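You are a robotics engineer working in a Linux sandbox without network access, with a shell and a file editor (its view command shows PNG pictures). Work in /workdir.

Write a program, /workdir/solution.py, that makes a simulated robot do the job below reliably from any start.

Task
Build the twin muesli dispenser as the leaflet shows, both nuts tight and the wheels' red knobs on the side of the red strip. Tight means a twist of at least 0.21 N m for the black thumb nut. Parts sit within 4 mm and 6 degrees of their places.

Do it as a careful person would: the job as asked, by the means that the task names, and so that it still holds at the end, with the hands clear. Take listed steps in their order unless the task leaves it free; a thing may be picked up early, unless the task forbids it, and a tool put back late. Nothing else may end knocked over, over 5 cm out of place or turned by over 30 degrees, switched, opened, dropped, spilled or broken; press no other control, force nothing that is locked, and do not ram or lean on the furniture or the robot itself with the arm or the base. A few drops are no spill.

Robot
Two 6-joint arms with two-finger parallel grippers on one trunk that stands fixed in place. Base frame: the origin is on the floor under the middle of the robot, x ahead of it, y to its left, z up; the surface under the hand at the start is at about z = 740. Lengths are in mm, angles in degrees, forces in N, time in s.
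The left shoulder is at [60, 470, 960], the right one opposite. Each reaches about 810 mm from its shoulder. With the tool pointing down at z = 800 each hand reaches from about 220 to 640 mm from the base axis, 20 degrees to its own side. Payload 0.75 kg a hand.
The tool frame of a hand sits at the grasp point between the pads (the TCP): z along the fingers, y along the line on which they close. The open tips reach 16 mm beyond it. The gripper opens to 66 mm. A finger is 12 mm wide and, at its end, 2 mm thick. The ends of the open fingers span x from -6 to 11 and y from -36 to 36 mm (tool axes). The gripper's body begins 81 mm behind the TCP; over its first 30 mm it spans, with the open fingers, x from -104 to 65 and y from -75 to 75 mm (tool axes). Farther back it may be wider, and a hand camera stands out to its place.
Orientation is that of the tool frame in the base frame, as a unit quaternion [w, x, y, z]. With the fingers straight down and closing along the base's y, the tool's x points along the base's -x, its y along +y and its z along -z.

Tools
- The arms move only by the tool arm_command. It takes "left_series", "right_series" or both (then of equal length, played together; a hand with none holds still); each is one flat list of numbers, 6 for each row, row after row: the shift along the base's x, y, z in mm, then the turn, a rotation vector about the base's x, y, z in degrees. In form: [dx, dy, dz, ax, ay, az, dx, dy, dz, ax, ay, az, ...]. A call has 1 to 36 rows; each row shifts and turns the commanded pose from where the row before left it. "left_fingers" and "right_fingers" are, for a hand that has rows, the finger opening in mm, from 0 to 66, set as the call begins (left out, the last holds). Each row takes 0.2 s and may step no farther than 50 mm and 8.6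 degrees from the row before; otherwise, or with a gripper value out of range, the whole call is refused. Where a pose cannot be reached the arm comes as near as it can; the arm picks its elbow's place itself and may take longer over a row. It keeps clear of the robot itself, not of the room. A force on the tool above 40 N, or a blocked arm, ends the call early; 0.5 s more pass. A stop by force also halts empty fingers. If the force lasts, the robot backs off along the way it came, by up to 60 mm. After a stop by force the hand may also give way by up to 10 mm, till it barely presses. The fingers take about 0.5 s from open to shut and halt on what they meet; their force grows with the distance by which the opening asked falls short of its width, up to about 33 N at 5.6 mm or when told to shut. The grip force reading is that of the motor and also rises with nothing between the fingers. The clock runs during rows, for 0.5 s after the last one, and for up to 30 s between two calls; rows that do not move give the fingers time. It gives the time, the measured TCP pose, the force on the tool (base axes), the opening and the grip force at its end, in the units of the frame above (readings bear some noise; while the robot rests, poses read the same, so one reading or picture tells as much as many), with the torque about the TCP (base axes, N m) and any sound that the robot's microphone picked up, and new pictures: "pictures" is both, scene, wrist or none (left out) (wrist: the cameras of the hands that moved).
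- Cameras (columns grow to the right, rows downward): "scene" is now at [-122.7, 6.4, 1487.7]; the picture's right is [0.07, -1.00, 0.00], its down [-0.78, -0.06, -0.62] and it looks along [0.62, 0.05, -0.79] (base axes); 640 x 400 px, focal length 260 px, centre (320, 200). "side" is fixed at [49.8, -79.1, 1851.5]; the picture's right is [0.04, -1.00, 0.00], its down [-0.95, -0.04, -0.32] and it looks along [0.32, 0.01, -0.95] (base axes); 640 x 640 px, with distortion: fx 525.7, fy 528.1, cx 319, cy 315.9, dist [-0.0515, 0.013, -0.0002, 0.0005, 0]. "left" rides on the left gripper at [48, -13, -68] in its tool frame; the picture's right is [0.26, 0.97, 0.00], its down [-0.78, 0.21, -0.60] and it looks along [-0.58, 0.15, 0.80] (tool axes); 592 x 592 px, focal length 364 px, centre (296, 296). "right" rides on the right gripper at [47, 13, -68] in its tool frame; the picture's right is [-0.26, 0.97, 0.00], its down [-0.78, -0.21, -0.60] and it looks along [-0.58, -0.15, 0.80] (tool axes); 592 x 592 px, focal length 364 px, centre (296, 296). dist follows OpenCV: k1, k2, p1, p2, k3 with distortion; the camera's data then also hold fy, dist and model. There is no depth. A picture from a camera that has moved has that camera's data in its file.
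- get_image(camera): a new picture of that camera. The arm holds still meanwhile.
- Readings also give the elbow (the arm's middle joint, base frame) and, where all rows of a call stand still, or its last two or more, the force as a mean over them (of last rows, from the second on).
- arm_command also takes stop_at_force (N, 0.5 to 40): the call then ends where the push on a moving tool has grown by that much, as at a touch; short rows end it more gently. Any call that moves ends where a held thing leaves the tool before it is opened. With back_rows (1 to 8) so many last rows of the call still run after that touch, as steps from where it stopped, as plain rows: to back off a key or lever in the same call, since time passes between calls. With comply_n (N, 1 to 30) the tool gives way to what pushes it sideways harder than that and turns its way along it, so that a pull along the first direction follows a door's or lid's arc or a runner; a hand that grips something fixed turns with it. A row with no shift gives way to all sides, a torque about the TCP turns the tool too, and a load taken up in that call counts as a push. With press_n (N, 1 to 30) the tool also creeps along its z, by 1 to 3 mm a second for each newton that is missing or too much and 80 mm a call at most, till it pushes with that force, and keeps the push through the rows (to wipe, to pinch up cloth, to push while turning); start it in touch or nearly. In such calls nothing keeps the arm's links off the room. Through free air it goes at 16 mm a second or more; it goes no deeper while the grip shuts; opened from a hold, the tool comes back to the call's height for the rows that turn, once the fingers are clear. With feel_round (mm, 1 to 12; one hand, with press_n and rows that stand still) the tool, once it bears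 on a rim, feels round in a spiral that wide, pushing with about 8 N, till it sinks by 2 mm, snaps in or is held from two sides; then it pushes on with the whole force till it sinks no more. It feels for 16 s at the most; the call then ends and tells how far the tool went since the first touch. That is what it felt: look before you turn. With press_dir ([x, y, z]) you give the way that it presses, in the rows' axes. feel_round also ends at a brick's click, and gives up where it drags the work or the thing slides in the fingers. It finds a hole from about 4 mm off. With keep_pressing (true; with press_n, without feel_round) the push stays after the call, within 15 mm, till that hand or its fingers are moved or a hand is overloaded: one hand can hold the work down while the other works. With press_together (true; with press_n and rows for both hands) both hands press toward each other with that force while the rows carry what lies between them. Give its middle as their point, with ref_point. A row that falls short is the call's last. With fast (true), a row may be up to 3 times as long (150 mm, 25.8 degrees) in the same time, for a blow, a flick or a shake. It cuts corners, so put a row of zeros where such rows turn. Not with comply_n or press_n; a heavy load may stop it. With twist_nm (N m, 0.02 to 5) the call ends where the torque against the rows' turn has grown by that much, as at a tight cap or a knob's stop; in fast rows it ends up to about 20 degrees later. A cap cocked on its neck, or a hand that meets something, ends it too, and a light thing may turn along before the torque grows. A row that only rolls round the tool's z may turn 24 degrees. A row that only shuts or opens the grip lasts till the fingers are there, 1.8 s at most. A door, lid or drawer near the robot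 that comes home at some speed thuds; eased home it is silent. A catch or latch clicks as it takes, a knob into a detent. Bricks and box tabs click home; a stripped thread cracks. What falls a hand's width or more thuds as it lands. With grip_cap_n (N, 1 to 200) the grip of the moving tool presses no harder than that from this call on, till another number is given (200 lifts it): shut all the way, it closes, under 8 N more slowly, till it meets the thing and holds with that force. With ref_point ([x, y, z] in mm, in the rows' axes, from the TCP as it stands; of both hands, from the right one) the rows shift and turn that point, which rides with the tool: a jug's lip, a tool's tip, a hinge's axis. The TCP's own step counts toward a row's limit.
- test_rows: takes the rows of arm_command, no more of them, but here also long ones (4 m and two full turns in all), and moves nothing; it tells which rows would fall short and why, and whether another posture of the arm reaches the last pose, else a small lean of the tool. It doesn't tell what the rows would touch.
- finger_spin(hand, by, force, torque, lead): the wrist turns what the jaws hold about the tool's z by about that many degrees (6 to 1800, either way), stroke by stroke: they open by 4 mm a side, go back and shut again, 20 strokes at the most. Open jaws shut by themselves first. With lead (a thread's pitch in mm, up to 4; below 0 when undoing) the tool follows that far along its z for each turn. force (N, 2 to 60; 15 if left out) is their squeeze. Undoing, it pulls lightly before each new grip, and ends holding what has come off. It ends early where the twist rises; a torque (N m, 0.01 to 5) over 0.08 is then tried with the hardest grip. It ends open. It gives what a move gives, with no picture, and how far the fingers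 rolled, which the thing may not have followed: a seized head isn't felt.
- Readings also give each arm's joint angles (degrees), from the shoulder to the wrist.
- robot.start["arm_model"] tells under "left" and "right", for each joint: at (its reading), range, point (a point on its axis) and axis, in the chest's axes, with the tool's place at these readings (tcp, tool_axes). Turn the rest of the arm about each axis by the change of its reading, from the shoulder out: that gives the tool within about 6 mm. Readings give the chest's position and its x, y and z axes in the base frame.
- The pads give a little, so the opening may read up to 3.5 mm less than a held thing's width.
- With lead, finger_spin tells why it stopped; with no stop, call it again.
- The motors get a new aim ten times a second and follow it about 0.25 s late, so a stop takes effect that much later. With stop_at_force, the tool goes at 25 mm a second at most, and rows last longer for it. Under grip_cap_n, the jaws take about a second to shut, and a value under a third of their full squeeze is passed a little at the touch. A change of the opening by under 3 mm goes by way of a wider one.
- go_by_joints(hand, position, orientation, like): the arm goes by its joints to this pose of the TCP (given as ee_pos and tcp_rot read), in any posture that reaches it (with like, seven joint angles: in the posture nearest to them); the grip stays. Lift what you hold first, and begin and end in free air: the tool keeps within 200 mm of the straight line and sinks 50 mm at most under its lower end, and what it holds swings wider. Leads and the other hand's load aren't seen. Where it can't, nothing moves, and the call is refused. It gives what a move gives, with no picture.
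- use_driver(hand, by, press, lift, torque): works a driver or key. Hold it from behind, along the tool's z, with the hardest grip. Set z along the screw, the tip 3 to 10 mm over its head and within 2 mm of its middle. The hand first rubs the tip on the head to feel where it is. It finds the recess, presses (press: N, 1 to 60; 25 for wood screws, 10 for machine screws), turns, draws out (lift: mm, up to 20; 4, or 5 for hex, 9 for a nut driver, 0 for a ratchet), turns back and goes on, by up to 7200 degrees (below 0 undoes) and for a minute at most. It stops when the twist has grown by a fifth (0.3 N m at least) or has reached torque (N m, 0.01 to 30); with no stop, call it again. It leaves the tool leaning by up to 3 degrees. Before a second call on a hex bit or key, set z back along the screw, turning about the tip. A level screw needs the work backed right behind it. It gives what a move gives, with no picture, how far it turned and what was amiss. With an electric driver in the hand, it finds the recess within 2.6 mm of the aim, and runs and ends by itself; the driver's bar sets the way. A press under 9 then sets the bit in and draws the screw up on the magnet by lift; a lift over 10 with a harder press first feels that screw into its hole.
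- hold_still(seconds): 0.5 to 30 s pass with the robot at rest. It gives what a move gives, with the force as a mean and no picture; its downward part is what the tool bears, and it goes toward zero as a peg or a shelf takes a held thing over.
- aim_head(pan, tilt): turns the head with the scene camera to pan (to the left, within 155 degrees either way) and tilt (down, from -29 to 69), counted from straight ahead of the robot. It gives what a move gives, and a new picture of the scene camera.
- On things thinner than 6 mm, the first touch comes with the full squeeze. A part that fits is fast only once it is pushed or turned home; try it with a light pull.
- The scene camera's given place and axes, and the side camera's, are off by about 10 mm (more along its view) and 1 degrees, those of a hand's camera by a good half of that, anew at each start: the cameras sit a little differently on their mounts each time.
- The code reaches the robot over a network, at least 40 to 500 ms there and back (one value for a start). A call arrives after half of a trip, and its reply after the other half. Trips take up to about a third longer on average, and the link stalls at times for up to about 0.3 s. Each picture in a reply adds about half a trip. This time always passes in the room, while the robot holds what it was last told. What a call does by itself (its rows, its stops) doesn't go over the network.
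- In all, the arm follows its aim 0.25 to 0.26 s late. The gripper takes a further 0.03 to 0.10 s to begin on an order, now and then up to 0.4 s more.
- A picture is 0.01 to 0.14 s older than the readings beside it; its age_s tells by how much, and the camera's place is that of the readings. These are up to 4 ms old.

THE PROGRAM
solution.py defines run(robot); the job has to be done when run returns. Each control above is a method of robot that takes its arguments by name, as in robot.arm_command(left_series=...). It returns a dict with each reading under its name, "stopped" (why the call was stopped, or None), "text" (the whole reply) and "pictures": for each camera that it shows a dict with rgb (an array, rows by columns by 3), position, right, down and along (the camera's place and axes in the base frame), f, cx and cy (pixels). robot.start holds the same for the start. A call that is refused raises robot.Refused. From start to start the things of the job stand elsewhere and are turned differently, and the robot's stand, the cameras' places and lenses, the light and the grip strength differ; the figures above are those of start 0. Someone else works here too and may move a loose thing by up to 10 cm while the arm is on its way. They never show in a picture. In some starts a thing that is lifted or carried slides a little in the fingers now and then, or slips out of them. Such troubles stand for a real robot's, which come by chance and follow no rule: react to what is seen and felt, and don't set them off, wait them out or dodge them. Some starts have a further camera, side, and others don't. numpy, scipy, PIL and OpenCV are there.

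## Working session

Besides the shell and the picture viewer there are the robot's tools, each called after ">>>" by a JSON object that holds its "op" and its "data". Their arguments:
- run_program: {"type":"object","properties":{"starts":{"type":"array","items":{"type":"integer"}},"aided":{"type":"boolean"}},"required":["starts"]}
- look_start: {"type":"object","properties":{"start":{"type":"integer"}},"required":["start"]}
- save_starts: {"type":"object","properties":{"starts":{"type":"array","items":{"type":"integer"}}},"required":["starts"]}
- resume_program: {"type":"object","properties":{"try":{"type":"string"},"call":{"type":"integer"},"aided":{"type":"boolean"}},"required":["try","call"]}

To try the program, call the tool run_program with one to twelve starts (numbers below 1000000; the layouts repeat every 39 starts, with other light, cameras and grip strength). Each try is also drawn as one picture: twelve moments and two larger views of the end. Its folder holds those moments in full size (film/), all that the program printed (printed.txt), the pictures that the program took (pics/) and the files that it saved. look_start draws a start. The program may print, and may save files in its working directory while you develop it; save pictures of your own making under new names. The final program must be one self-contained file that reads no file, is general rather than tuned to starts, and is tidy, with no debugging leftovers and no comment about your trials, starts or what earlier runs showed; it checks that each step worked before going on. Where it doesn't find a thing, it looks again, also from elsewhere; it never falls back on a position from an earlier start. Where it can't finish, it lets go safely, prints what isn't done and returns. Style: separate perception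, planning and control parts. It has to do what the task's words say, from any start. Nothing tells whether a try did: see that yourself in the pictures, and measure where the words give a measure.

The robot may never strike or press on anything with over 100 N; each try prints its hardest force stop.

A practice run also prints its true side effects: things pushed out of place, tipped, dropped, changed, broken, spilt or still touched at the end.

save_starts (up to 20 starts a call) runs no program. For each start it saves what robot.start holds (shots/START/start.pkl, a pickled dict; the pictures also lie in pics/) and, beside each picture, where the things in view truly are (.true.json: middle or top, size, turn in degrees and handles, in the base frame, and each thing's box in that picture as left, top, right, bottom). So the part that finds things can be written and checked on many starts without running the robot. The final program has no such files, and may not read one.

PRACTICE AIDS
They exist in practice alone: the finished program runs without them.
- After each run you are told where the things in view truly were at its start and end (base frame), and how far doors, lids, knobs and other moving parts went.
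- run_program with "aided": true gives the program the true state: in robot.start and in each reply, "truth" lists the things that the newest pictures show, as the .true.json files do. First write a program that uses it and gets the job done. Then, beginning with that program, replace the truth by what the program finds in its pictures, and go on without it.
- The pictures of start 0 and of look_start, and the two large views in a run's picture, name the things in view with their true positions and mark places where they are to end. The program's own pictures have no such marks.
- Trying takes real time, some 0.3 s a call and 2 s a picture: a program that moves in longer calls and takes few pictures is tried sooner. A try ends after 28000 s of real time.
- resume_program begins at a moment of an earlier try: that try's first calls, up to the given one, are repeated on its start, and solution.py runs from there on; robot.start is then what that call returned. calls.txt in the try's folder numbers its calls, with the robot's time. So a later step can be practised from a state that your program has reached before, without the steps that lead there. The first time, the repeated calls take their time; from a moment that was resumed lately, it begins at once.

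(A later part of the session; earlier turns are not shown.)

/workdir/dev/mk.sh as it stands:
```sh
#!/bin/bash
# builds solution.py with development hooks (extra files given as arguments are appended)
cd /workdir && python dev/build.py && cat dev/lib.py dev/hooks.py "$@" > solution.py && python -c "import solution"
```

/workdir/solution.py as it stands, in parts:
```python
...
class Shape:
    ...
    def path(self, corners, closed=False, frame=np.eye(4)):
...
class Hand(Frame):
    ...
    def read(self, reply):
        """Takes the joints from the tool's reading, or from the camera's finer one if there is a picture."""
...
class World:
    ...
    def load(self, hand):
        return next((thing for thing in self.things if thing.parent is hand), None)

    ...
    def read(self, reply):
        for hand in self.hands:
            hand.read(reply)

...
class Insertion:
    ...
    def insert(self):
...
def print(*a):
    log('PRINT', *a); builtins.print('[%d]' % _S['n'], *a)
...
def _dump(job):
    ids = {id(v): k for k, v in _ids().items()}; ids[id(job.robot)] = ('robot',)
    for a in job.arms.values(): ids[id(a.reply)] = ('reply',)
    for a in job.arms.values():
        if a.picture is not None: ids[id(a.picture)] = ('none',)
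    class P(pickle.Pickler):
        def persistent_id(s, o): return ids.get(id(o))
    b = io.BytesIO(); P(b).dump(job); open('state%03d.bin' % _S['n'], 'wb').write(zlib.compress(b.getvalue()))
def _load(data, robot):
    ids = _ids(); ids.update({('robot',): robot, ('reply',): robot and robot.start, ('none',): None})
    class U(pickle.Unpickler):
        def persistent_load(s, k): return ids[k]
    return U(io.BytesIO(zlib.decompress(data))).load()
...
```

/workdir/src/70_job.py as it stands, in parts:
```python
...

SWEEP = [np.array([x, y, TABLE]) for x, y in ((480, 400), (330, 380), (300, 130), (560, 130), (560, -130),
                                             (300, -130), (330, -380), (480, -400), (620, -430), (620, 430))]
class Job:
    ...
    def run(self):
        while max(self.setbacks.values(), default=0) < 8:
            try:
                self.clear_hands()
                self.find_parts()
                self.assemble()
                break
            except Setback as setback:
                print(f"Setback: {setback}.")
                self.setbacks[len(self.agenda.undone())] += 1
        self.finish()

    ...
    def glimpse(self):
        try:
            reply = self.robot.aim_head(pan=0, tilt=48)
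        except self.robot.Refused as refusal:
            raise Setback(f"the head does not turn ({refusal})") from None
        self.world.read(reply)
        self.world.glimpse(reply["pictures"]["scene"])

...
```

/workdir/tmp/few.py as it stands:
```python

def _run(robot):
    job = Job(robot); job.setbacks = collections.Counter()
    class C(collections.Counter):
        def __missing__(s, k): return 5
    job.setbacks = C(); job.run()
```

```bash
cd /workdir && cat src/60_arm.py src/50_grips.py
```

```text
# ---------------------------------------------------------------------------
# Control: driving the soft joints onto their aims
# ---------------------------------------------------------------------------

class Setback(Exception):
    """Something did not go as planned."""


class Servo:
    """Learns how far each joint rests from its command: by a sag, by friction and by a wander that fades."""

    SAG = np.array([0.0, 0.18, 0.15, 0.45, 0.14, 0.0])
    FRICTION = np.array([0.11, 0.12, 0.48, 0.10, 0.14, 0.10])
    LOADED_FRICTION = np.array([0.0, 0.11, 0.0, 0.0, 0.0, 0.0])
    WANDER = np.array([0.13, 0.17, 0.28, 0.17, 0.22, 0.22])

    def __init__(self, linkage):
        self.linkage = linkage
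        self.learned = np.zeros((6, 3))
        self.covariance = np.array([np.diag([0.15, 0.05, wander]) ** 2 for wander in self.WANDER])

    def lag(self, joints, ways=0):
        loads = self.linkage.loads(joints)
        sag, friction, wander = self.learned.T
        friction = np.maximum(self.FRICTION + self.LOADED_FRICTION * np.abs(loads) + friction, 0.02)
        return self.SAG * loads + sag + wander - ways * friction

    def commands(self, start, postures):
        """The joint commands that lead through the postures, and the way that each joint moves last."""
        self.age(np.linalg.norm(np.diff([start, *postures], axis=0), axis=1).sum())
        commands, ways, reached = [], np.zeros(6), start
        for joints in postures:
            moving = np.abs(joints - reached) > 0.04
            ways, reached = np.where(moving, np.sign(joints - reached), ways), np.where(moving, joints, reached)
            commands.append(joints - self.lag(joints, ways))
        return commands, ways

    def age(self, travel):
        """With each motion the wander is partly drawn anew, and the sag changes a little."""
        kept = 0.25 + 0.35 * math.exp(-travel / 15)
        self.learned[:, 2] *= kept
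        self.covariance *= np.outer([1, 1, kept], [1, 1, kept])
        self.covariance[:, 2, 2] += (1 - kept ** 2) * self.WANDER ** 2
        self.loosen(0.005 + 0.007 * math.sqrt(travel))

    def loosen(self, sag):
        self.covariance[:, 0, 0] += sag ** 2

    def learn(self, errors, ways):
        for k in np.nonzero(ways)[0]:
            slopes = np.array([1.0, -ways[k], 1.0])
            shared = self.covariance[k] @ slopes
            gain = shared / (slopes @ shared + 0.08 ** 2)
            self.learned[k] += gain * np.clip(errors[k], -0.8, 0.8)
            self.covariance[k] -= np.outer(gain, shared)


class Arm:
    """Moves one hand. Its aims are true poses, as the world's belief has them."""

    def __init__(self, robot, world, hand):
        self.robot, self.world, self.hand, self.linkage = robot, world, hand, hand.linkage
        self.servo = Servo(hand.linkage)
        self.reply = robot.start
        self.picture = self.grip = None
        self.assume_command()

    def call(self, control, **arguments):
        """Uses one of the robot's controls and takes in its readings."""
        try:
            self.reply = getattr(self.robot, control)(**arguments)
        except self.robot.Refused as refusal:
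            raise Setback(f"the robot refused a call ({refusal})") from None
        self.world.read(self.reply)
        self.picture = (self.reply.get("pictures") or {}).get(self.hand.name)

    def assume_command(self):
        """After a motion of the robot's own, the command is only known to lie near the readings."""
        self.command = self.linkage.tool(self.hand.joints - self.servo.lag(self.hand.joints))
        self.exact = False

    def synchronise(self):
        """In free air, sets the command anew by an absolute move to where the hand is."""
        if not self.exact:
            self.assume_command()
            quaternion = np.roll(Rotation.from_matrix(self.command[:3, :3]).as_quat(), 1)
            like = np.insert(self.hand.joints * self.linkage.senses, 2, 0.0)
            self.call("go_by_joints", hand=self.hand.name, position=self.command[:3, 3].tolist(),
                      orientation=quaternion.tolist(), like=like.tolist())
            self.exact = True

    def play(self, poses, opening=None, picture=False, **options):
        """Commands one pose for each row. Gives the reason if the robot stopped early."""
        name = self.hand.name
        if opening is not None:
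            options[f"{name}_fingers"] = opening
        for first in range(0, len(poses), 36):
            path = [self.command] + poses[first:first + 36]
            rows = np.concatenate([step_between(a, b) for a, b in zip(path, path[1:])]).round(5)
            pictures = "wrist" if picture and first + 36 >= len(poses) else "none"
            self.call("arm_command", **{f"{name}_series": rows.tolist()}, pictures=pictures, **options)
            self.command = path[-1]
            if self.reply["stopped"]:
                self.assume_command()
                return self.reply["stopped"]
        return None

    def paced(self, waypoints, pace):
        """Postures along the waypoints, so many mm a row at most, easing in and out."""
        path = [self.hand.joints]
        for joints in waypoints:
            path += list(np.linspace(path[-1], joints, math.ceil(np.abs(joints - path[-1]).max() / 3) + 2)[1:])
        tools = [self.linkage.tool(joints) for joints in path]
        steps = np.array([step_between(a, b) for a, b in zip(tools, tools[1:])])
        turning = np.maximum(np.linalg.norm(steps[:, 3:], axis=1), np.abs(np.diff(path, axis=0)).max(1))
        rows = np.maximum(np.linalg.norm(steps[:, :3], axis=1) / pace, turning / min(7.0, pace / 3))
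        marks = np.r_[0, np.cumsum(rows + 1e-9)]
        for count in itertools.count(1):
            speeds = np.minimum(np.arange(1, count + 1), np.arange(count, 0, -1)) * max(0.34, 5 / pace)
            covered = np.cumsum(np.minimum(speeds, 1))
            if covered[-1] >= marks[-1]:
                reached = covered / covered[-1] * marks[-1]
                return list(np.transpose([np.interp(reached, marks, column) for column in np.transpose(path)]))

    def follow(self, waypoints, pace, opening=None, picture=False, free=True):
        """Moves through postures. In free air it learns from where it ends, and leaves the joints at ease."""
        aim = waypoints[-1]
        commands, ways = self.servo.commands(self.hand.joints, self.paced(waypoints, pace))
        commands += commands[-1:] * 2 + [aim - self.servo.lag(aim)]
        stopped = self.play([self.linkage.tool(joints) for joints in commands], opening, picture)
        if stopped:
            raise Setback(f"the {self.hand.name} arm was stopped ({stopped})")
        if self.grip and not self.holds():
            raise Setback(f"the {self.hand.name} hand has lost its load")
        if free:
            if np.linalg.norm(step_between(self.hand.tool(aim), self.hand.placement())[:3]) > 18:
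                self.assume_command()
                raise Setback(f"the {self.hand.name} arm fell short of its aim")
            self.servo.learn(self.hand.joints - aim, ways)

    def postures(self, tools):
        """Postures along straight lines through some tool poses."""
        postures = []
        for start, end in zip([self.hand.placement(), *tools], tools):
            step = step_between(start, end)
            shares = np.linspace(0, 1, math.ceil(np.linalg.norm(step) / 8) + 2)[1:]
            postures += [self.hand.joints_for(nudged(start, share * step)) for share in shares]
        if min(map(self.linkage.room, postures)) < min(-7, self.linkage.room(self.hand.joints) - 1):
            raise Setback(f"the {self.hand.name} arm cannot reach its aim")
        return postures

    def line(self, tool, pace, picture=True, free=True):
        self.follow(self.postures([tool]), pace, None, picture, free)

    def arc(self, axis, angle):
        """Tool poses along a turn about a frame's z axis."""
        tool = inverse(axis) @ self.hand.placement()
        return [axis @ spun(2, part) @ tool for part in np.linspace(0, angle, math.ceil(abs(angle) / 8) + 1)[1:]]

    def screw(self, axis, angle, pace, twist):
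        """Turns clockwise down a thread, so many degrees a row, till the twist has grown by so much."""
        tool = inverse(axis) @ self.hand.placement()
        postures = [self.hand.joints_for(axis @ pose(-THREAD_PITCH * part / 360 * UP, about(2, -part)) @ tool)
                    for part in np.linspace(0, angle, math.ceil(angle / pace) + 1)[1:]]
        commands = self.servo.commands(self.hand.joints, postures)[0]
        return self.play([self.linkage.tool(joints) for joints in commands], picture=True, twist_nm=twist)

    def twist(self, readings=1):
        """The torque against a clockwise turn, as the wrist's last motor feels it."""
        torques = [self.reply[f"{self.hand.name}_ft_torque"]]
        for _ in range(readings - 1):
            self.play([self.command])
            torques.append(self.reply[f"{self.hand.name}_ft_torque"])
        return -np.mean(torques, 0) @ self.linkage.tool(self.hand.joints)[:3, 2]

    def set_fingers(self, opening, picture=False):
        self.play([self.command] * 4, opening, picture)

    def shut(self, grip):
        self.grip = grip
        self.set_fingers(0, picture=True)
        if not self.holds():
            raise Setback(f"the {self.hand.name} hand did not close on its part")

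    def holds(self):
        return max(self.grip.width - 5.5, 0.8) < self.hand.opening < self.grip.width + 3

    def let_go(self):
        opening, self.grip = self.grip.opening, None
        self.set_fingers(opening)

    def look(self, *focus):
        """Measures things in the newest picture of this hand. Gives those seen."""
        if self.picture is None:
            self.play([self.command], picture=True)
        picture, self.picture = self.picture, None
        return self.world.look(self.hand, picture, focus)


# ---------------------------------------------------------------------------
# Planning: the leaflet's steps, and the ways to hold each part
# ---------------------------------------------------------------------------

NUT_SEAT, THREAD_PITCH, THREAD_LENGTH = 103.8, 1.25, 9.0


@dataclass(eq=False)
class Step:
    """A step of the leaflet: a kind of part, what it sits on, and its places along and above the base.

    The entry is the height over its place at which the part meets what guides it, at its guiding points.
    """
    kind: Kind
    support: Kind
    offsets: tuple
    height: float
    entry: float
    play: float
    guides: list

    def spreads(self):
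        """How far a seated part may be shifted and turned from its place, along the base's axes."""
        if self.kind is WHEEL:
            return 0.8, 1.8, 0.4, 0.5, 60, 1.5
        if self.kind is NUT:
            return 0.3, 0.3, 3.0, 2.0, 2.0, 60
        return self.play, self.play, 0.3, 0.4, 0.4, 2.5 if self.kind.period else 60


STEPS = [
    Step(CUP, BASE, pair(50), 13.8, 5.1, 1.5, [(0, 0, 0)]),
    Step(PILLAR, BASE, pair(135), 13.8, 108.2, 0.5, [(0, 0, 0), (0, 0, 40)]),
    Step(YOKE, BASE, (0,), 93.8, 28.2, 0.7, [(-135, 0, 0), (135, 0, 0)]),
    Step(NUT, BASE, pair(135), NUT_SEAT + THREAD_LENGTH, 18.2 - THREAD_LENGTH, 0.3, [(0, 0, 0), (0, 0, 15)]),
    Step(CHAMBER, YOKE, pair(50), 91.5, 12.3, 1.3, [(-17, -17, 0), (17, 17, 0)]),
    Step(WHEEL, CHAMBER, pair(50), 131.3, 55.2, 1.5, [(0, -26, 0), (0, 26, 0)]),
    Step(HOPPER, CHAMBER, pair(50), 157.4, 8.1, 1.3, [(-23, -23, 0), (23, 23, 0)]),
    Step(LID, HOPPER, pair(50), 257.3, 8.1, 3.0, [(0, 0, 0)]),
]


@dataclass(eq=False)
class Goal:
    """Where a part is to go, after any of some turns: a pose on its support, or on the table if it has none."""
    local: np.ndarray
    turns: list
    step: Step = None
    support: Thing = None

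    def placement(self):
        return self.local if self.support is None else self.support.placement() @ self.local

    def entry(self):
        return self.step.entry if self.step else 0.0


@dataclass(eq=False)
class Place:
    """A place in the dispenser, and the part that was put there."""
    step: Step
    offset: float
    part: Thing = None
    tight: bool = False

    def __str__(self):
        return f"the {self.step.kind.name} at {self.offset:+} mm along the base"

    def local(self):
        return pose((self.offset, 0, self.step.height - self.tight * THREAD_LENGTH))

    def filled(self):
        return self.part is not None and isinstance(self.part.parent, Thing)

    def done(self):
        return self.filled() and (self.tight or self.step.kind is not NUT)


class Agenda:
    """The dispenser's places in the leaflet's order."""

    def __init__(self, world):
        self.world = world
        self.places = [Place(step, offset) for step in STEPS for offset in step.offsets]

    def undone(self):
        return [place for place in self.places if not place.done()]

    def fill(self, place, part):
        for other in self.places:
            if other.part is part:
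                other.part, other.tight = None, False
        place.part, place.tight = part, False

    def goal(self, place):
        step = place.step
        turns = [spun(1, angle) for angle in range(0, 360, 15)] if step.kind is WHEEL else step.kind.twins
        for below in self.places:
            if below.step.kind is step.support and below.offset in (0, place.offset) and below.filled():
                return Goal(inverse(below.local()) @ place.local(), turns, step, below.part)
        return Goal(place.local(), turns, step, self.world.base)

    def part_for(self, place, taken=()):
        """The loose part that was meant for a place, else the one that lies farthest towards its side."""
        base = inverse(self.world.base.placement())
        loose = [thing for thing in self.world.all(place.step.kind)
                 if thing.located and thing.parent is None and thing not in taken]
        if place.part in loose:
            return place.part
        return max(loose, key=lambda thing: place.offset * carry(base, thing.centre())[0], default=None)


DOWN = np.diag([-1.0, 1.0, -1.0])
TILTS = (0, 10, 20, 30, 35, 40, 45, 50, 60, -10, -20, -30, -40, -50)


@dataclass(eq=False)
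class Grip:
    """The tool's pose in a part's frame, the part's width there and the opening that passes over it.

    With a drop, the part is let go so far above its place, and slides down the rest of the way.
    """
    tool: np.ndarray
    width: float
    opening: float
    cost: float
    drop: float = 0.0


def grips(point, yaws, width, opening, cost=0.0, best_tilt=10, drop=0.0, frame=np.eye(4), pad=PAD, tilts=TILTS):
    """Grips from above with the pads at this point, tilted about the line on which they close."""
    return [Grip(frame @ pose(point, about(2, yaw) @ about(1, -tilt) @ DOWN) @ pose(-pad), width, opening,
                 cost + ((tilt - best_tilt) / (40 if tilt > best_tilt else 25)) ** 2, drop)
            for yaw in yaws for tilt in tilts]


GRIPS = {
    CUP: grips((0, 0, 28), [0], 52.5, 66),
    PILLAR: grips((0, 0, 64), [0], 23.6, 44),
    YOKE: [grip for x in (0, -20, 20) for grip in grips((x, 0, 8.5), [0], 57.6, 66, abs(x) / 10)]
    + grips((0, 0, 8.5), [90], 62.6, 66, 8),
    NUT: grips((0, 0, 11.5), [0], 29.4, 48, best_tilt=0),
    CHAMBER: grips((0, 0, 58), [90], 55.8, 66) + grips((-16, 0, 58), [0], 55.8, 66, 2.5),
    WHEEL: [grip for roll in range(0, 60, 15) for drop in (0, 15)
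            for grip in grips((0, -46, 0), pair(90), 29.0, 46, drop / 5, drop=drop, frame=spun(1, roll))],
    HOPPER: [grip for angle in range(0, 90, 15)
             for grip in grips((0, 39.5, 97), (0, 180), 4.2, 26, frame=spun(2, angle))],
    LID: grips((0, 0, 22), [0], 20.8, 42),
}
TWISTING_GRIPS = grips((0, 0, 10.5), [0], 29.4, 46, best_tilt=0, pad=PAD - (2.5, 0, 0),
                       tilts=(0, 8, -8, 16, -16, 24, -24, 32, 40))
```

```bash
cd /workdir && cat src/55_planner.py src/35_linkage.py
```

```text
# ---------------------------------------------------------------------------
# Planning: free postures and routes
# ---------------------------------------------------------------------------

def trunk_shape():
    shape = Shape()
    shape.block((-100, 170), pair(620), (700, 836), BLACK)
    for side in pair(470):
        shape.drum((100, 70), (836, 900), BLACK, frame=pose((60, side, 0)), outline=False)
    return shape.finish()


TRUNK = trunk_shape()
HOVER, LIFT, ABOVE = 55.0, 30.0, 18.0
EASY, FEASIBLE = 14.0, 40.0


def gap_between(one, other, limit):
    """Roughly the distance between two bodies, each a shape and a pose; the limit if it is more."""
    apart = np.linalg.norm(carry(one[1], one[0].middle) - carry(other[1], other[0].middle))
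    if apart < one[0].radius + other[0].radius + limit:
        for (shape, placement), (solid, frame) in (one, other), (other, one):
            points = carry(inverse(frame) @ placement, shape.skin)
            points = points[np.all((points > solid.low - limit) & (points < solid.high + limit), 1)]
            if len(points):
                limit = min(limit, solid.clearance(points).min())
    return limit


def height_of(body):
    return carry(body[1], body[0].hull)[:, 2].min() - TABLE


def backed(tools, distance):
    return tools @ pose((0, 0, -distance))


def lifted(frames, height):
    return pose(height * UP) @ frames


def strain(hand, tools):
    """The cost of the posture at each tool pose; infinite where it is out of reach."""
    joints = hand.joints_for(tools)
    room = hand.linkage.room(joints)
    tilt = np.degrees(np.arccos(np.clip(-tools[..., 2, 2], -1, 1)))
    cost = (np.maximum(25 - room, 0) / 14) ** 2 + (tilt / 35) ** 2 + (joints[..., 5] / 200) ** 2
    return np.where((room > 0) & (tilt < 75), cost + (joints[..., 3] / 90) ** 2, np.inf)


def arm_gap(hand, joints, opening, obstacles, limit, load=None):
    """How near an arm in this posture, or its load, comes to the obstacles, the table or the trunk."""
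    jaws, gripper, forearm, _ = hand.bodies(joints, opening)
    bodies = [jaws, gripper, forearm] + ([(load.shape, jaws[1] @ load.local)] if load else [])
    limit = min(limit, height_of(jaws) + 12, *map(height_of, bodies[1:]))
    for body, obstacle in itertools.product(bodies, obstacles + [(TRUNK, np.eye(4))]):
        if limit > 0:
            limit = gap_between(body, obstacle, limit)
    return limit


class Site:
    """The ways to hold a part at one place, where it may have any of some poses."""

    def __init__(self, hands, shape, grips, poses, obstacles, entry=0.0):
        self.hands, self.shape, self.grips, self.obstacles = hands, shape, grips, obstacles
        self.poses = np.array([lifted(poses, grip.drop if entry else 0) for grip in grips])
        held = np.array([grip.tool for grip in grips])[:, None]
        tools, top = self.poses @ held, lifted(poses @ held, max(entry + ABOVE, LIFT))
        self.stations = np.stack([tools, backed(tools, HOVER / 2), backed(tools, HOVER), top], 2)
        self.strains = {hand: strain(hand, self.stations).max(-1) for hand in hands}
        self.known = {}

    def best(self, hand, g):
        """The cost and the index of the best pose for a hand with grip g; tight places cost more."""
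        if (hand, g) not in self.known:
            best, strains = (np.inf, -1), self.strains[hand][g]
            for index in np.argsort(strains):
                if strains[index] < best[0]:
                    best = min(best, (strains[index] + self.tightness(hand, g, index), index))
            self.known[hand, g] = best
        return self.known[hand, g]

    def tightness(self, hand, g, index):
        opening, tools, gap = self.grips[g].opening, self.stations[g, index], 12.0
        jaws, gripper = (hand.jaws(opening), tools[0]), (hand.gripper, tools[0])
        part = self.shape, self.poses[g, index]
        if height_of(jaws) < 1 or gap_between(jaws, part, 1) < 1 or gap_between(gripper, part, 4) < 4:
            return np.inf
        for tool in tools:
            gap = arm_gap(hand, hand.joints_for(tool), opening, self.obstacles, gap)
            if gap < 2:
                return np.inf
        return ((12 - gap) / 6) ** 2


@dataclass
class Transfer:
    """A hand, a grip, and which of the part's poses it takes at either site."""
    cost: float
    hand: Hand
    grip: Grip
    twin: int
    turn: int


def transfer(source, target, limit=np.inf):
    """The best way from one site to another with one grip, for less than the limit; None if there is none."""
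    own, best = np.array([grip.cost for grip in source.grips]), None
    options = [(bound, hand, g) for hand in source.hands
               for g, bound in enumerate(own + source.strains[hand].min(1) + target.strains[hand].min(1))]
    for bound, hand, g in sorted(options, key=lambda option: option[0]):
        if bound >= limit:
            break
        picking, index = source.best(hand, g)
        if picking < limit and (cost := own[g] + picking + target.best(hand, g)[0]) < limit:
            limit = cost
            best = Transfer(cost, hand, source.grips[g], index, target.best(hand, g)[1])
    return best


@dataclass
class Stroke:
    """A hand, its grip on a nut, and how far it can turn the nut with that grip."""
    hand: Hand
    grip: Grip
    angle: float


class Planner:
    def __init__(self, world):
        self.world = world
        self.random = np.random.default_rng(0)

    def obstacles(self, *ignored, moved=None):
        """The shapes and poses of the things at rest, some of them perhaps at other poses."""
        return [(thing.shape, (moved or {}).get(thing, thing.placement())) for thing in self.world.things
                if thing.located and not thing.held() and thing not in ignored]

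    def gap(self, hand):
        return arm_gap(hand, hand.joints, None, self.obstacles(), 30, self.world.load(hand))

    def site(self, thing, goal=None, obstacles=None):
        """The site of a part where it is, or at a goal."""
        goal = goal or Goal(thing.placement(), thing.kind.twins)
        return Site(self.world.hands, thing.shape, GRIPS[thing.kind], goal.placement() @ np.array(goal.turns),
                    obstacles or self.obstacles(thing), goal.entry())

    def forecast(self, agenda):
        """For each loose part, its sites on the table and in the dispenser once the earlier parts are in."""
        sites, moved = {}, {}
        for place in agenda.places:
            thing = None if place.filled() else agenda.part_for(place, moved)
            if thing:
                obstacles, goal = self.obstacles(thing, moved=moved), agenda.goal(place)
                sites[thing] = self.site(thing, None, obstacles), self.site(thing, goal, obstacles)
                moved[thing] = goal.placement()
        return sites

    def free_spots(self, thing):
        """Places on the table, amid the things, where this one could stand clear of the others."""
        hull = ConvexHull(np.array(self.world.extent)[:, :2]).equations
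        spots = np.array([(x, y, TABLE) for x in range(250, 600, 25) for y in range(-500, 501, 25)])
        spots = spots[(spots[:, :2] @ hull[:, :2].T + hull[:, 2]).max(1) < 10]
        for shape, placement in self.obstacles(thing):
            footprint = ConvexHull(carry(placement, shape.hull)[:, :2]).equations
            needed = np.ptp(thing.shape.hull, axis=0)[:2].min() / 2 + 28
            spots = spots[(spots[:, :2] @ footprint[:, :2].T + footprint[:, 2]).max(1) > needed]
        return spots

    def stops(self, thing, spots, rest):
        """Goals on the table at these spots, in this rest, that leave room all round."""
        obstacles, middle = self.obstacles(thing), carry(rest, thing.shape.middle) * (1, 1, 0)
        for spot, yaw in itertools.product(spots, np.arange(0, thing.kind.yaw_period(rest) or 1, 30)):
            placement = pose(spot, about(2, yaw)) @ pose(-middle) @ rest
            if min(gap_between((thing.shape, placement), other, 20) for other in obstacles) >= 20:
                yield Goal(placement, thing.kind.twins)

    def relay(self, thing, target, limit=FEASIBLE, away_from=None):
        """A goal on the table by way of which a part gets to a site, or None."""
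        def shoulder_near(point):
            return min((hand.linkage.shoulder for hand in self.world.hands), key=lambda s: np.linalg.norm(s - point))

        source, best = self.site(thing), None
        if not all(transfer(site, site) for site in (source, target)):
            return None
        shoulders = [shoulder_near(site.poses[0, 0, :3, 3]) for site in (source, target)]
        spots = [spot for spot in self.free_spots(thing)
                 if not away_from or np.linalg.norm(spot - away_from.centre()) > 130]
        spots.sort(key=lambda spot: np.linalg.norm(spot - thing.centre()) + sum(
            max(np.linalg.norm(spot - shoulder) - 500, 0) ** 2 / 10 for shoulder in shoulders))
        for goal in self.stops(thing, spots[:3] + spots[3:80:8], thing.kind.rests[0]):
            first = transfer(source, self.site(thing, goal), limit)
            onward = first and transfer(self.site(thing, goal, target.obstacles), target, limit - first.cost)
            if onward:
                best, limit = goal, first.cost + onward.cost - 0.5
        return best

    def blocker(self, thing):
        """A loose neighbour without which a part could be picked, or None."""
        loose = [other for other in self.world.things if other.located and other.parent is None
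                 and other.kind in GRIPS and other is not thing]
        loose.sort(key=lambda other: gap_between(*((t.shape, t.placement()) for t in (thing, other)), 200))
        for other in loose[:4]:
            site = self.site(thing, None, self.obstacles(thing, other))
            if transfer(site, site):
                return other
        return None

    def preparation(self, agenda, settled):
        """A part and a goal on the table for it that make a later step easier; None if there is no such move."""
        sites = self.forecast(agenda)
        for thing, (source, target) in sites.items():
            if thing in settled or transfer(source, target, EASY):
                continue
            direct = transfer(source, target)
            goal = self.relay(thing, target, direct.cost if direct else FEASIBLE)
            if goal:
                return thing, goal
            blocker = not direct and not transfer(source, source) and self.blocker(thing)
            goal = blocker in sites.keys() - settled and self.relay(blocker, sites[blocker][1], away_from=thing)
            if goal:
                return blocker, goal
            if direct:
                settled.add(thing)
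        return None

    def best_turn(self, hand, grip, goal):
        """The cost and the index of the goal's best turn for the load, as it lies in the fingers now."""
        load = self.world.load(hand)
        grip = replace(grip, tool=inverse(load.local))
        poses = goal.placement() @ np.array(goal.turns)
        return Site([hand], load.shape, [grip], poses, self.obstacles(), goal.entry()).best(hand, 0)

    def aside(self, hand, grip):
        """A goal on the table for the load and its best turn, upright if that can be; or None."""
        load, home = self.world.load(hand), hand.linkage.shoulder * (0, 0.6, 0) + (400, 0, TABLE)
        spots = sorted(self.free_spots(load), key=lambda spot: np.linalg.norm(spot - home))
        for rest in load.kind.rests:
            options = [(*self.best_turn(hand, grip, goal), goal)
                       for goal in self.stops(load, spots[:3] + spots[3:80:8], rest)]
            cost, index, goal = min(options, key=lambda option: option[0], default=(np.inf, 0, None))
            if cost < np.inf:
                return goal, index
        return None

    def stroke(self, nut):
        """The best way to turn a nut on its rod: a long stroke with an upright hand. None if there is none."""
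        obstacles, best, merit = self.obstacles(nut, self.world.base), None, -np.inf
        turns = np.array([spun(2, -yaw) for yaw in range(0, 720, 8)])
        for grip, hand in itertools.product(TWISTING_GRIPS, self.world.hands):
            tools = nut.placement() @ turns @ grip.tool
            postures, penalty = hand.joints_for(tools), 3 * (180 - lean(grip.tool))
            free = hand.linkage.room(postures) > 4
            free &= hand.linkage.room(hand.joints_for(backed(tools, HOVER / 2))) > 0
            if min(4 * free.sum(), 288) - penalty <= merit:
                continue
            free[:45] = free[45:] = [ok and arm_gap(hand, joints, grip.opening, obstacles, 3) >= 3
                                     for ok, joints in zip(free[:45], postures)]
            linked = free[:-1] & free[1:] & (np.abs(np.diff(postures, axis=0)).max(1) < 20)
            for first in range(45):
                length = np.r_[linked[first:], False].argmin()
                angle = 8 * min(length, 36)
                if angle >= 24 and angle - penalty > merit:
                    start = turns[first + max(length - 36, 0) // 2] @ grip.tool
                    best, merit = Stroke(hand, replace(grip, tool=start), angle), angle - penalty
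        return best

    def viewpoint(self, hand, spot, tried=()):
        """The cost and posture of a look at a spot from a direction other than those tried, and the direction."""
        eye, ray = hand.camera.local[:3, 3], hand.camera.local[:3, :3] @ unit((0, -0.3, 1))
        tools = np.array([pose(spot, about(2, yaw) @ about(1, -tilt) @ DOWN) @ pose(-eye - far * ray)
                          for yaw in range(0, 360, 20) for tilt in range(-40, 21, 10) for far in (280, 340)])
        rays, postures = tools[:, :3, :3] @ ray, hand.joints_for(tools)
        costs = 0.5 * strain(hand, tools) + 8 * np.maximum(rays[:, 2] + 0.9, 0)
        costs += np.linalg.norm(postures - hand.joints, axis=1) / 150
        for direction in tried:
            costs += 20 * np.maximum(rays @ direction - 0.8, 0)
        obstacles = self.obstacles()
        for index in np.argsort(costs)[:np.isfinite(costs).sum()]:
            if arm_gap(hand, postures[index], 66, obstacles, 35, self.world.load(hand)) >= 35:
                return costs[index], postures[index], rays[index]
        return np.inf, None, None

    def route(self, hand, end, opening):
        """Postures that lead clear of everything from the present one to the end; None if none are found."""
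        start, load, obstacles = hand.joints, self.world.load(hand), self.obstacles()

        def gap(joints):
            return arm_gap(hand, joints, opening, obstacles, 22, load)

        ends = [(hand.tool(joints)[:3, 3], gap(joints) - 3) for joints in (start, end)]

        def free(path):
            for a, b in zip(path, path[1:]):
                count = math.ceil(np.abs((b - a) * (10, 10, 9, 4, 4, 3)).sum() / 22)
                for joints in self.random.permutation(np.linspace(a, b, count + 1)[1:]):
                    place = hand.tool(joints)[:3, 3]
                    needed = min(22, *(near + 0.15 * np.linalg.norm(place - point) for point, near in ends))
                    if hand.linkage.room(joints) < -8 or gap(joints) < needed:
                        return False
            return True

        def raised(joints, angle):
            joints = joints + angle * np.array([0, -1, 0.2, 0, 0.8, 0])
            return np.clip(joints, hand.linkage.LOWEST, hand.linkage.HIGHEST)

        if free([start, end]):
            return [end]
        angles = sorted(itertools.product((0, 5, 10, 16, 24, 34), repeat=2), key=lambda two: 3 * max(two) + sum(two))
        for first, last in angles[1:]:
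            path = [start, raised(start, first), raised(end, last), end]
            if free(path):
                return path[1:]
        for _ in range(150):
            vias = [raised(joints + self.random.normal(0, (7, 5, 12, 12, 12, 15)), self.random.uniform(0, 35))
                    for joints in (start, end)]
            if free([start, *vias, end]):
                return [*vias, end]
        return None


# ---------------------------------------------------------------------------
# Kinematics
# ---------------------------------------------------------------------------

class Linkage:
    """An arm's six joints: waist, shoulder, elbow, forearm roll, wrist pitch and wrist roll."""

    UPPER_ARM, FOREARM, TOOL = np.array([59.55, 0.0, 300.0]), 300.0, 199.75
    STRAIGHT_ELBOW = heading((UPPER_ARM[2], UPPER_ARM[0]))
    LOWEST = np.array([-100.0, -90.0, STRAIGHT_ELBOW + 12, -120.0, 10.0, -171.0])
    HIGHEST = np.array([100.0, 69.0, 165.0, 120.0, 122.0, 171.0])

    def __init__(self, side):
        """The side is 1 for the right arm and -1 for the left."""
        self.shoulder = np.array([60.0, -470.0 * side, 960.0])
        self.senses = np.array([side, 1, 1, side, 1, side])

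    def links(self, joints):
        """The tool's pose, and a point and the direction of each joint's axis."""
        point, rotation, points, axes = self.shoulder, np.eye(3), [], []
        offsets = {2: self.UPPER_ARM, 3: self.FOREARM * UP}
        for k, (axis, angle) in enumerate(zip((2, 1, 1, 2, 1, 2), joints)):
            if k in offsets:
                point = point + rotation @ offsets[k]
            rotation = rotation @ about(axis, angle)
            points.append(point)
            axes.append(rotation[:, axis])
        return pose(point + self.TOOL * rotation[:, 2], rotation), np.array(points), np.array(axes)

    def tool(self, joints):
        return self.links(joints)[0]

    def jacobian(self, joints):
        tool, points, axes = self.links(joints)
        return np.c_[np.radians(np.cross(axes, tool[:3, 3] - points)), axes].T

    def loads(self, joints):
        """Roughly, the torque of the links' weight about each joint, in N m."""
        tool, points, axes = self.links(joints)
        centres = np.array([points[1] + points[2], points[2] + points[3], 1.2 * points[3] + 0.8 * tool[:3, 3]]) / 2
        weights = np.array([7.8, 6.9, 7.8]) * (np.arange(6)[:, None] <= np.array([1, 2, 5]))
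        moments = (weights[..., None] * (centres - points[:, None])).sum(1)
        return (np.cross(moments, -UP) * axes).sum(1) / 1000

    def joints(self, tools):
        """The joint angles for one tool pose or many; out of reach, the elbow comes out straight."""
        wrist = tools[..., :3, 3] - self.TOOL * tools[..., :3, 2] - self.shoulder
        waist = np.arctan2(wrist[..., 1], wrist[..., 0])
        out, upper = np.hypot(wrist[..., 0], wrist[..., 1]), np.linalg.norm(self.UPPER_ARM)
        cosine = (out ** 2 + wrist[..., 2] ** 2 - upper ** 2 - self.FOREARM ** 2) / (2 * upper * self.FOREARM)
        bend = np.arccos(np.clip(cosine, -1, 1))
        rise = np.arctan2(out, wrist[..., 2])
        rise = rise - np.arctan2(self.FOREARM * np.sin(bend), upper + self.FOREARM * np.cos(bend))
        forearm = Rotation.from_euler("ZY", np.stack([waist, rise + bend], -1).reshape(-1, 2)).as_matrix()
        hand = np.swapaxes(forearm.reshape(tools[..., :3, :3].shape), -1, -2) @ tools[..., :3, :3]
        angles = np.stack([waist, rise, bend, np.arctan2(hand[..., 1, 2], hand[..., 0, 2]),
                           np.arccos(np.clip(hand[..., 2, 2], -1, 1)),
                           np.arctan2(hand[..., 2, 1], -hand[..., 2, 0])], -1)
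        return np.degrees(angles) + self.STRAIGHT_ELBOW * np.array([0, -1, 1, 0, 0, 0])

    def room(self, joints):
        """How many degrees the joints are from the nearest of their limits."""
        return np.minimum(joints - self.LOWEST, self.HIGHEST - joints).min(-1)
```

```bash
cd /workdir && cat src/40_belief.py src/45_world.py src/27_kinds.py
```

```text
# ---------------------------------------------------------------------------
# Perception: one Kalman filter over the things' poses and the arms' errors
# ---------------------------------------------------------------------------

class Belief:
    """The joint uncertainty of all members. Each has a slot in it and can be nudged."""

    def __init__(self):
        self.covariance = np.zeros((0, 0))
        self.members = []

    def enrol(self, member, spreads):
        first = len(self.covariance)
        self.covariance = block_diag(self.covariance, np.diag(np.square(spreads)))
        self.members.append(member)
        return slice(first, len(self.covariance))

    def blank(self):
        return np.zeros((6, len(self.covariance)))

    def correct(self, node, camera, sighting):
        """Takes in what a camera's picture tells of a node."""
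        applied = np.zeros(len(self.covariance))
        for _ in range(3):
            expected, slopes = node.seen_from(camera)
            shared = self.covariance @ slopes.T
            gain = shared @ np.linalg.inv(np.eye(6) + sighting.information @ slopes @ shared)
            surprise = step_between(expected, sighting.placement) + slopes @ applied
            change = gain @ (sighting.information @ surprise + sighting.pull)
            for member in self.members:
                member.nudge((change - applied)[member.slot])
            applied = change
        self.covariance -= gain @ sighting.information @ shared.T
        self.covariance = (self.covariance + self.covariance.T) / 2


class Frame:
    """A member of the belief that has a placement, and slopes that tell how it moves with each number."""

    def seen_from(self, other):
        """The pose in another frame, and its slopes."""
        if other is None:
            return self.placement(), self.slopes()
        here, there = self.placement(), other.placement()
        slopes = self.slopes() - lever(here[:3, 3] - there[:3, 3]) @ other.slopes()
        return inverse(there) @ here, both(there[:3, :3].T) @ slopes

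    def doubt(self, other):
        """The covariance of the pose in another frame."""
        slopes = self.seen_from(other)[1]
        return slopes @ self.belief.covariance @ slopes.T


class Node(Frame):
    """A frame with an uncertain pose in its parent's frame, or in the robot's if it has no parent."""

    def __init__(self, belief, local, spreads, parent=None):
        self.belief, self.local, self.parent = belief, local, parent
        self.slot = belief.enrol(self, spreads)

    def nudge(self, step):
        self.local = nudged(self.local, step)

    def placement(self):
        return self.local if self.parent is None else self.parent.placement() @ self.local

    def slopes(self):
        if self.parent is None:
            slopes, above = self.belief.blank(), np.eye(4)
        else:
            above = self.parent.placement()
            slopes = lever(above[:3, :3] @ self.local[:3, 3]) @ self.parent.slopes()
        slopes[:, self.slot] = both(above[:3, :3])
        return slopes

    def attach(self, parent):
        """From now on rides with this parent, from where it is."""
        change = np.eye(len(self.belief.covariance))
        self.local, change[self.slot] = self.seen_from(parent)
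        self.parent = parent
        self.belief.covariance = change @ self.belief.covariance @ change.T

    def relabel(self, twin):
        """Takes another frame of the same body for its own."""
        change = np.eye(len(self.belief.covariance))
        change[self.slot, self.slot] = lever(self.local[:3, :3] @ twin[:3, 3])
        self.local = self.local @ twin
        self.belief.covariance = change @ self.belief.covariance @ change.T

    def reset(self, local, spreads, parent=None):
        self.local, self.parent = local, parent
        self.belief.covariance[self.slot] = self.belief.covariance[:, self.slot] = 0
        self.loosen(spreads)

    def loosen(self, spreads, frame=None):
        """Adds doubt along and about the axes of a frame that is given in the parent's."""
        mixing = np.eye(6) if frame is None else lever(self.local[:3, 3] - frame[:3, 3]) @ both(frame[:3, :3])
        self.belief.covariance[self.slot, self.slot] += mixing @ np.diag(np.square(spreads)) @ mixing.T

    def settle(self, local, spreads):
        """Takes in that the node must lie near this pose in its parent's frame."""
        self.belief.correct(self, self.parent, Sighting(local, np.diag(np.square(spreads) ** -1.0), np.zeros(6)))


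class Hand(Frame):
    """Where a tool truly is: its joints' readings, with their offsets, the arm's sag and stand, and a rest."""

    OFFSETS, SAG, STAND, REST = slice(0, 6), slice(6, 12), slice(12, 15), slice(15, 21)
    SPREADS = np.array([1.0, 1.2, 1.5, 3.0, 3.0, 3.0, 0, 0.05, 0.08, 0.3, 0.5, 0, 2.0, 2.0, 2.0] +
                       [0.5] * 3 + [0.13] * 3)
    UPPER_ARM, FOREARM = link_shape(42, 306), link_shape(36, 300)

    def __init__(self, belief, name, start):
        side = 1 if name == "right" else -1
        self.belief, self.name, self.linkage = belief, name, Linkage(side)
        self.errors = np.zeros(len(self.SPREADS))
        self.slot = belief.enrol(self, self.SPREADS)
        self.gripper = gripper_shape(side)
        self.mounts = []
        self.read(start)
        self.last_joints = self.joints
        self.camera = Node(belief, self.mounts[0], np.zeros(6), self)
        self.camera.loosen((3.5, 3.5, 8.0, 0.4, 0.4, 0.4), self.camera.local)

    def read(self, reply):
        """Takes the joints from the tool's reading, or from the camera's finer one if there is a picture."""
        rotation = Rotation.from_quat(np.roll(reply[f"{self.name}_tcp_rot"], -1)).as_matrix()
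        tool = pose(reply[f"{self.name}_ee_pos"], rotation)
        picture = (reply.get("pictures") or {}).get(self.name)
        if picture is not None:
            self.mounts.append(inverse(tool) @ stated_pose(picture))
            steps = [step_between(self.mounts[0], mount) for mount in self.mounts]
            tool = stated_pose(picture) @ inverse(nudged(self.mounts[0], np.mean(steps, 0)))
        self.joints, self.opening = self.linkage.joints(tool), reply[f"{self.name}_opening"]

    def jaws(self, opening=None):
        return jaws_shape(round(self.opening if opening is None else opening))

    def bodies(self, joints, opening=None):
        """The shapes and poses of the jaws, the gripper, the forearm and the upper arm."""
        tool, points = self.tool(joints), self.linkage.links(joints + self.bias(joints))[1]
        return [(self.jaws(opening), tool), (self.gripper, tool),
                (self.FOREARM, pointing(points[2], points[3])), (self.UPPER_ARM, pointing(points[1], points[2]))]

    def nudge(self, step):
        self.errors += step

    def bias(self, joints):
        return self.errors[self.OFFSETS] + self.errors[self.SAG] * self.linkage.loads(joints)

    def tool(self, joints):
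        tool = self.linkage.tool(joints + self.bias(joints))
        return nudged(shifted(tool, self.errors[self.STAND]), self.errors[self.REST])

    def placement(self):
        return self.tool(self.joints)

    def slopes(self):
        jacobian = self.linkage.jacobian(self.joints + self.bias(self.joints))
        slopes = self.belief.blank()
        slopes[:, self.slot] = np.c_[jacobian, jacobian * self.linkage.loads(self.joints), np.eye(6, 3), np.eye(6)]
        return slopes

    def joints_for(self, tools):
        """The readings at which the tool truly has this pose, or roughly each of many poses."""
        bare = np.array(tools)
        bare[..., :3, 3] -= self.errors[self.STAND] + self.errors[self.REST][:3]
        bare[..., :3, :3] = turn(-self.errors[self.REST][3:]) @ bare[..., :3, :3]
        joints = self.linkage.joints(bare)
        if joints.ndim > 1:
            return joints - self.bias(self.joints)
        return joints - self.bias(joints - self.errors[self.OFFSETS])

    def forget(self):
        """The unexplained rest of the error fades as the posture changes."""
        kept = 0.98 * math.exp(-np.linalg.norm(self.joints - self.last_joints) / 40)
        rest = slice(self.slot.start + self.REST.start, self.slot.stop)
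        covariance = self.belief.covariance
        covariance[rest] *= kept
        covariance[:, rest] *= kept
        covariance[rest, rest] += np.diag((1 - kept ** 2) * self.SPREADS[self.REST] ** 2)
        self.errors[self.REST] *= kept
        self.last_joints = self.joints


# ---------------------------------------------------------------------------
# Perception: what is known of the things, and how pictures change it
# ---------------------------------------------------------------------------

PAD = np.array([4.0, 0.0, 11.0])


def resting_spreads(find, shift, yaw):
    """The doubt about a thing that rests on the table."""
    return np.array([shift, shift, 0.15, 0.1, 0.1, yaw if find.kind.yaw_period(find.placement) else 0])


class Thing(Node):
    """It is located while it has a believed place, and sure once a hand's camera has seen it there.

    A lost thing may have fallen over; its pose then tells where it was last known to be.
    """

    def __init__(self, belief, kind):
        super().__init__(belief, np.eye(4), np.zeros(6))
        self.kind, self.shape = kind, kind.shape
        self.located = self.sure = self.lost = False
        self.support = 0.0

    def centre(self):
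        return carry(self.placement(), self.shape.middle)

    def held(self):
        return isinstance(self.parent, Hand)

    def landmark(self):
        return self.sure and not self.held() and (self.parent is None or self.parent.sure)

    def lose(self):
        self.attach(None)
        self.located, self.sure, self.lost = False, False, True


class World:
    def __init__(self, start):
        self.belief = Belief()
        self.hands = [Hand(self.belief, name, start) for name in ("left", "right")]
        self.neck = Node(self.belief, np.eye(4), np.zeros(6))
        self.head = Node(self.belief, np.eye(4), (9, 9, 13, 0.9, 0.9, 0.9), self.neck)
        self.things = [Thing(self.belief, kind) for kind in KINDS for _ in range(kind.count)]
        self.base = self.all(BASE)[0]
        self.extent = []
        for hand in self.hands:
            self.find_fingers(hand, start["pictures"][hand.name])

    def all(self, kind):
        return [thing for thing in self.things if thing.kind is kind]

    def load(self, hand):
        return next((thing for thing in self.things if thing.parent is hand), None)

    def unsure(self):
        return [thing for thing in self.things if not thing.sure]

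    def read(self, reply):
        for hand in self.hands:
            hand.read(reply)

    def jostle(self, amount):
        """Allows for the base having slid by about so many mm."""
        self.base.loosen(amount * np.array([1, 1, 0, 0, 0, 0.4]))

    def find_fingers(self, hand, picture):
        """Finds where the camera sits on the hand, from the fingers' outlines."""
        expected = hand.seen_from(hand.camera)[0]
        sighting = sight(View(picture), jaws_shape(hand.opening), expected, hand.doubt(hand.camera))
        if sighting is not None and sighting.support > 0.75:
            self.belief.correct(hand, hand.camera, sighting)

    def view(self, picture, camera):
        """The picture without the robot's own arms."""
        view, frame = View(picture), inverse(camera.placement())
        for hand in self.hands:
            if camera is hand.camera:
                view.hide(hand.jaws(), frame @ hand.placement(), 4)
            else:
                for shape, placement in hand.bodies(hand.joints):
                    view.hide(shape, frame @ placement, 6)
        return view

    def around(self, thing, camera):
        frame = inverse(camera.placement())
        return [(other.shape, frame @ other.placement()) for other in self.things
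                if other.located and other is not thing]

    def survey(self, view, camera, accept):
        survey = Survey(view, camera.placement())
        for thing in self.things:
            if thing.landmark() or thing.held():
                survey.explain(thing.shape, thing.placement())
        unsure = self.unsure()
        survey.search([thing.kind for thing in unsure], [thing.kind for thing in unsure if thing.lost], accept)

    def nearest(self, things, find):
        """The thing that a find most likely is."""
        def distance(thing):
            return np.linalg.norm((thing.placement() - find.placement)[:3, 3]) if thing.located else 120
        return min((thing for thing in things if thing.kind is find.kind), key=distance)

    def glimpse(self, picture):
        """Locates the unsure things roughly in a picture of the head's camera."""
        self.neck.local = stated_pose(picture)
        unsure = self.unsure()

        def accept(find):
            thing = self.nearest(unsure, find)
            unsure.remove(thing)
            thing.reset(find.placement, resting_spreads(find, 50, 3))
            seen = thing.seen_from(self.head)[0]
            across = np.eye(3) - np.outer(unit(seen[:3, 3]), unit(seen[:3, 3]))
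            information = block_diag(across / 9, np.zeros((3, 3)))
            self.belief.correct(thing, self.head, Sighting(seen, information, np.zeros(6)))
            thing.located, thing.sure = True, find.kind.count == 1 and not thing.lost
            return True

        self.survey(self.view(picture, self.head), self.head, accept)

    def look(self, hand, picture, focus=()):
        """Measures the load, the things in focus and a few landmarks in a hand's picture. Gives those seen."""
        hand.forget()
        camera, view, seen = hand.camera, self.view(picture, hand.camera), set()
        load = self.load(hand)
        if load and self.measure_load(view, camera, load):
            seen.add(load)
        edges = {thing: len(Outline(view, thing.shape, thing.seen_from(camera)[0], gap=5.0))
                 for thing in self.things if thing.landmark() and thing.kind is not LEAFLET}
        for thing in sorted(edges, key=lambda thing: -edges[thing]):
            assembly = [other for other in seen if self.base in (other, other.parent)]
            wanted = thing in focus or thing.parent is None or len(assembly) < 3
            if wanted and edges[thing] >= 12 and self.measure_landmark(view, camera, thing, bool(assembly)):
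                seen.add(thing)
        if self.unsure():
            self.survey(view, camera, lambda find: self.confirm(view, camera, find, seen))
        return seen

    def sight(self, view, camera, thing):
        behind = MAT if thing.parent is None else UNKNOWN
        sighting = sight(view, thing.shape, thing.seen_from(camera)[0], thing.doubt(camera),
                         self.around(thing, camera), behind)
        return sighting and replace(sighting, support=sighting.support / thing.kind.clarity)

    def sight_wider(self, view, camera, thing, sighting, margin, mover, *doubt):
        """Looks again with more doubt about a node that may have moved, and keeps it if that fits better."""
        covariance = self.belief.covariance.copy()
        mover.loosen(*doubt)
        wider = self.sight(view, camera, thing)
        if wider and wider.support > max(0.55, sighting.support + margin if sighting else 0):
            return wider
        self.belief.covariance = covariance
        return sighting

    def measure_load(self, view, camera, load):
        """Measures a held thing, which may have slid in the fingers."""
        load.loosen((0.1, 0.05, 0.1, 0.1, 0.2, 0.1), pose(PAD))
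        sighting = self.sight(view, camera, load)
        if not sighting or sighting.support < max(0.6, 0.9 * load.support) or sighting.surprise > 16:
            sighting = self.sight_wider(view, camera, load, sighting, 0.02, load, (3, 0.7, 3, 2, 7, 2), pose(PAD))
        if not sighting or sighting.support < 0.45:
            return False
        self.belief.correct(load, camera, sighting)
        load.support = sighting.support
        return True

    def measure_landmark(self, view, camera, thing, base_known):
        """Measures a thing at rest. One on the table is no longer sure if it should show well and does not."""
        sighting, mover = self.sight(view, camera, thing), thing.parent or thing
        if not sighting:
            return False
        poor = sighting.support < 0.6 or sighting.surprise > 20
        if poor and sighting.edges > 45 and not (mover is self.base and base_known):
            yaw = 1.5 if mover.kind.yaw_period(mover.local) else 0
            sighting = self.sight_wider(view, camera, thing, sighting, 0.1, mover, (4, 4, 0, 0, 0, yaw))
        if sighting.support > 0.5 and sighting.surprise < 30:
            self.belief.correct(thing, camera, sighting)
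            return True
        if thing.parent is None and sighting.support < 0.35 and sighting.edges > (200 if thing is self.base else 30):
            thing.sure = False
        return False

    def confirm(self, view, camera, find, seen):
        """Takes a find for an unsure thing if its edges are in the picture, too."""
        frame = inverse(camera.placement())
        others = [(thing.shape, frame @ thing.placement()) for thing in self.things if thing.landmark()]
        spreads = both(frame[:3, :3]) * np.maximum(resting_spreads(find, 4, 5), (0, 0, 1.0, 0.5, 0.5, 0))
        period = find.kind.yaw_period(find.placement)
        yaws = np.arange(0, period, 15) if find.kind in (CHAMBER, HOPPER) and period < 360 else [0]
        sightings = [sight(view, find.kind.shape, frame @ find.placement @ spun(2, yaw), spreads @ spreads.T,
                           others, MAT, 2) for yaw in yaws]
        best = max(filter(None, sightings), key=lambda sighting: sighting.support, default=None)
        if best is None or best.support < 0.6 * find.kind.clarity or best.edges < 30 or find.quality < 1.8:
            return False
        whole = view.project(carry(best.placement, find.kind.shape.skin))
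        if view.shows(whole).mean() < (0.3 if find.kind.count == 1 else 0.7):
            return False
        thing = self.nearest(self.unsure(), find)
        measured = camera.placement() @ best.placement
        yaw = turn_vector(measured[:3, :3] @ find.placement[:3, :3].T)[2]
        find.placement = pose((*measured[:2, 3], find.placement[2, 3]), about(2, yaw) @ find.placement[:3, :3])
        thing.reset(find.placement, resting_spreads(find, 20, 10))
        self.belief.correct(thing, camera, best)
        thing.located, thing.sure, thing.lost = True, True, False
        seen.add(thing)
        return True


# ---------------------------------------------------------------------------
# The kinds of things
# ---------------------------------------------------------------------------

class Kind:
    """A kind of thing. It looks the same when turned by the period about its axis; a round one has period 0.

    The tumbles are the turns that take it from its usual rest on the table to its other ones.
    """

    def __init__(self, name, shape, material, count, period, axis=2, tumbles=(), flip=None, clarity=1.0):
        self.name, self.shape, self.material, self.count = name, shape, material, count
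        self.period, self.axis, self.clarity = period, axis, clarity
        self.rests = [pose((0, 0, -(shape.hull @ rotation[2]).min()), rotation)
                      for rotation in (np.eye(3), *(about(*tumble) for tumble in tumbles))]
        self.twins = [spun(axis, angle) for angle in np.arange(0, 360, period or 10)]
        if flip is not None:
            self.twins += [flip @ twin for twin in self.twins]

    def yaw_period(self, rest):
        """The same period for turns on the table."""
        return self.period if abs(rest[2, self.axis]) > 0.99 else 360


LEAFLET = Kind("leaflet", leaflet_shape(), WHITE, 1, 360)
BASE = Kind("base", base_shape(), STEEL, 1, 360)
CUP = Kind("cup", cup_shape(), WHITE, 2, 0, tumbles=[(0, 83), (0, 180)])
PILLAR = Kind("pillar", pillar_shape(), BLACK, 2, 0, tumbles=[(0, 90)], flip=pose((0, 0, 80), about(0, 180)))
YOKE = Kind("yoke", yoke_shape(), WOOD, 1, 180)
NUT = Kind("nut", nut_shape(), BLACK, 2, 0, tumbles=[(0, 90), (0, 180)])
CHAMBER = Kind("chamber", chamber_shape(), WHITE, 2, 180, tumbles=[(0, 90), (1, 90), (0, 180)])
WHEEL = Kind("wheel", wheel_shape(), WHITE, 2, 60, axis=1, tumbles=[(0, 90)])
HOPPER = Kind("hopper", hopper_shape(), CLEAR, 2, 90, tumbles=[(0, 90), (0, 180)], clarity=0.8)
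LID = Kind("lid", lid_shape(), RED, 2, 0, tumbles=[(0, 148), (0, 180)])
KINDS = [LEAFLET, BASE, YOKE, CUP, PILLAR, NUT, CHAMBER, WHEEL, HOPPER, LID]
```

```bash
cd /workdir && python - <<'E'
import re
p='src/70_job.py'; s=open(p).read()
s=s.replace("max(self.setbacks.values(), default=0) < 8","max(self.setbacks.values(), default=0) < PATIENCE")
s=s.replace("SWEEP = [","PATIENCE = 8\nSWEEP = [",1)
open(p,'w').write(s)
E
echo "PATIENCE = 3" > tmp/few.py
export OMP_NUM_THREADS=1; dev/mk.sh tmp/few.py && cd tmp && python - <<'E'
import sys,pickle; sys.path.insert(0,'/workdir')
import solution as S
start=pickle.load(open('/workdir/shots/0/start.pkl','rb'))
class R: pass
r=R(); r.start=start; r.Refused=Exception
job=S.Job(r); job.world.glimpse(start['pictures']['scene']) if False else None
S._dump(job); j=S._load(open('state000.bin','rb').read(), r); print(j.world.base.kind is S.BASE, len(open('state000.bin','rb').read()))
E
cat /workdir/tmp/mock1.txt; ps aux | grep t_mock | head -3
```

```text
True 14123
 1 calls 530 sim 1177 cpu 27 s0/288 s0/288 
     The dispenser is built.
 2 calls 532 sim 1180 cpu 40 s0/288 s0/288 
     The dispenser is built.
 3 calls 528 sim 1165 cpu 31 s0/288 s0/288 
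     The dispenser is built.
 5 calls 568 sim 1243 cpu 42 Rcha s0/288 s8/168 
     The dispenser is built.
 6 calls 530 sim 1175 cpu 33 s0/288 s0/288 
     The dispenser is built.
agent     4102  0.0  0.0   4320  2696 ?        S    18:37   0:00 grep t_mock
```

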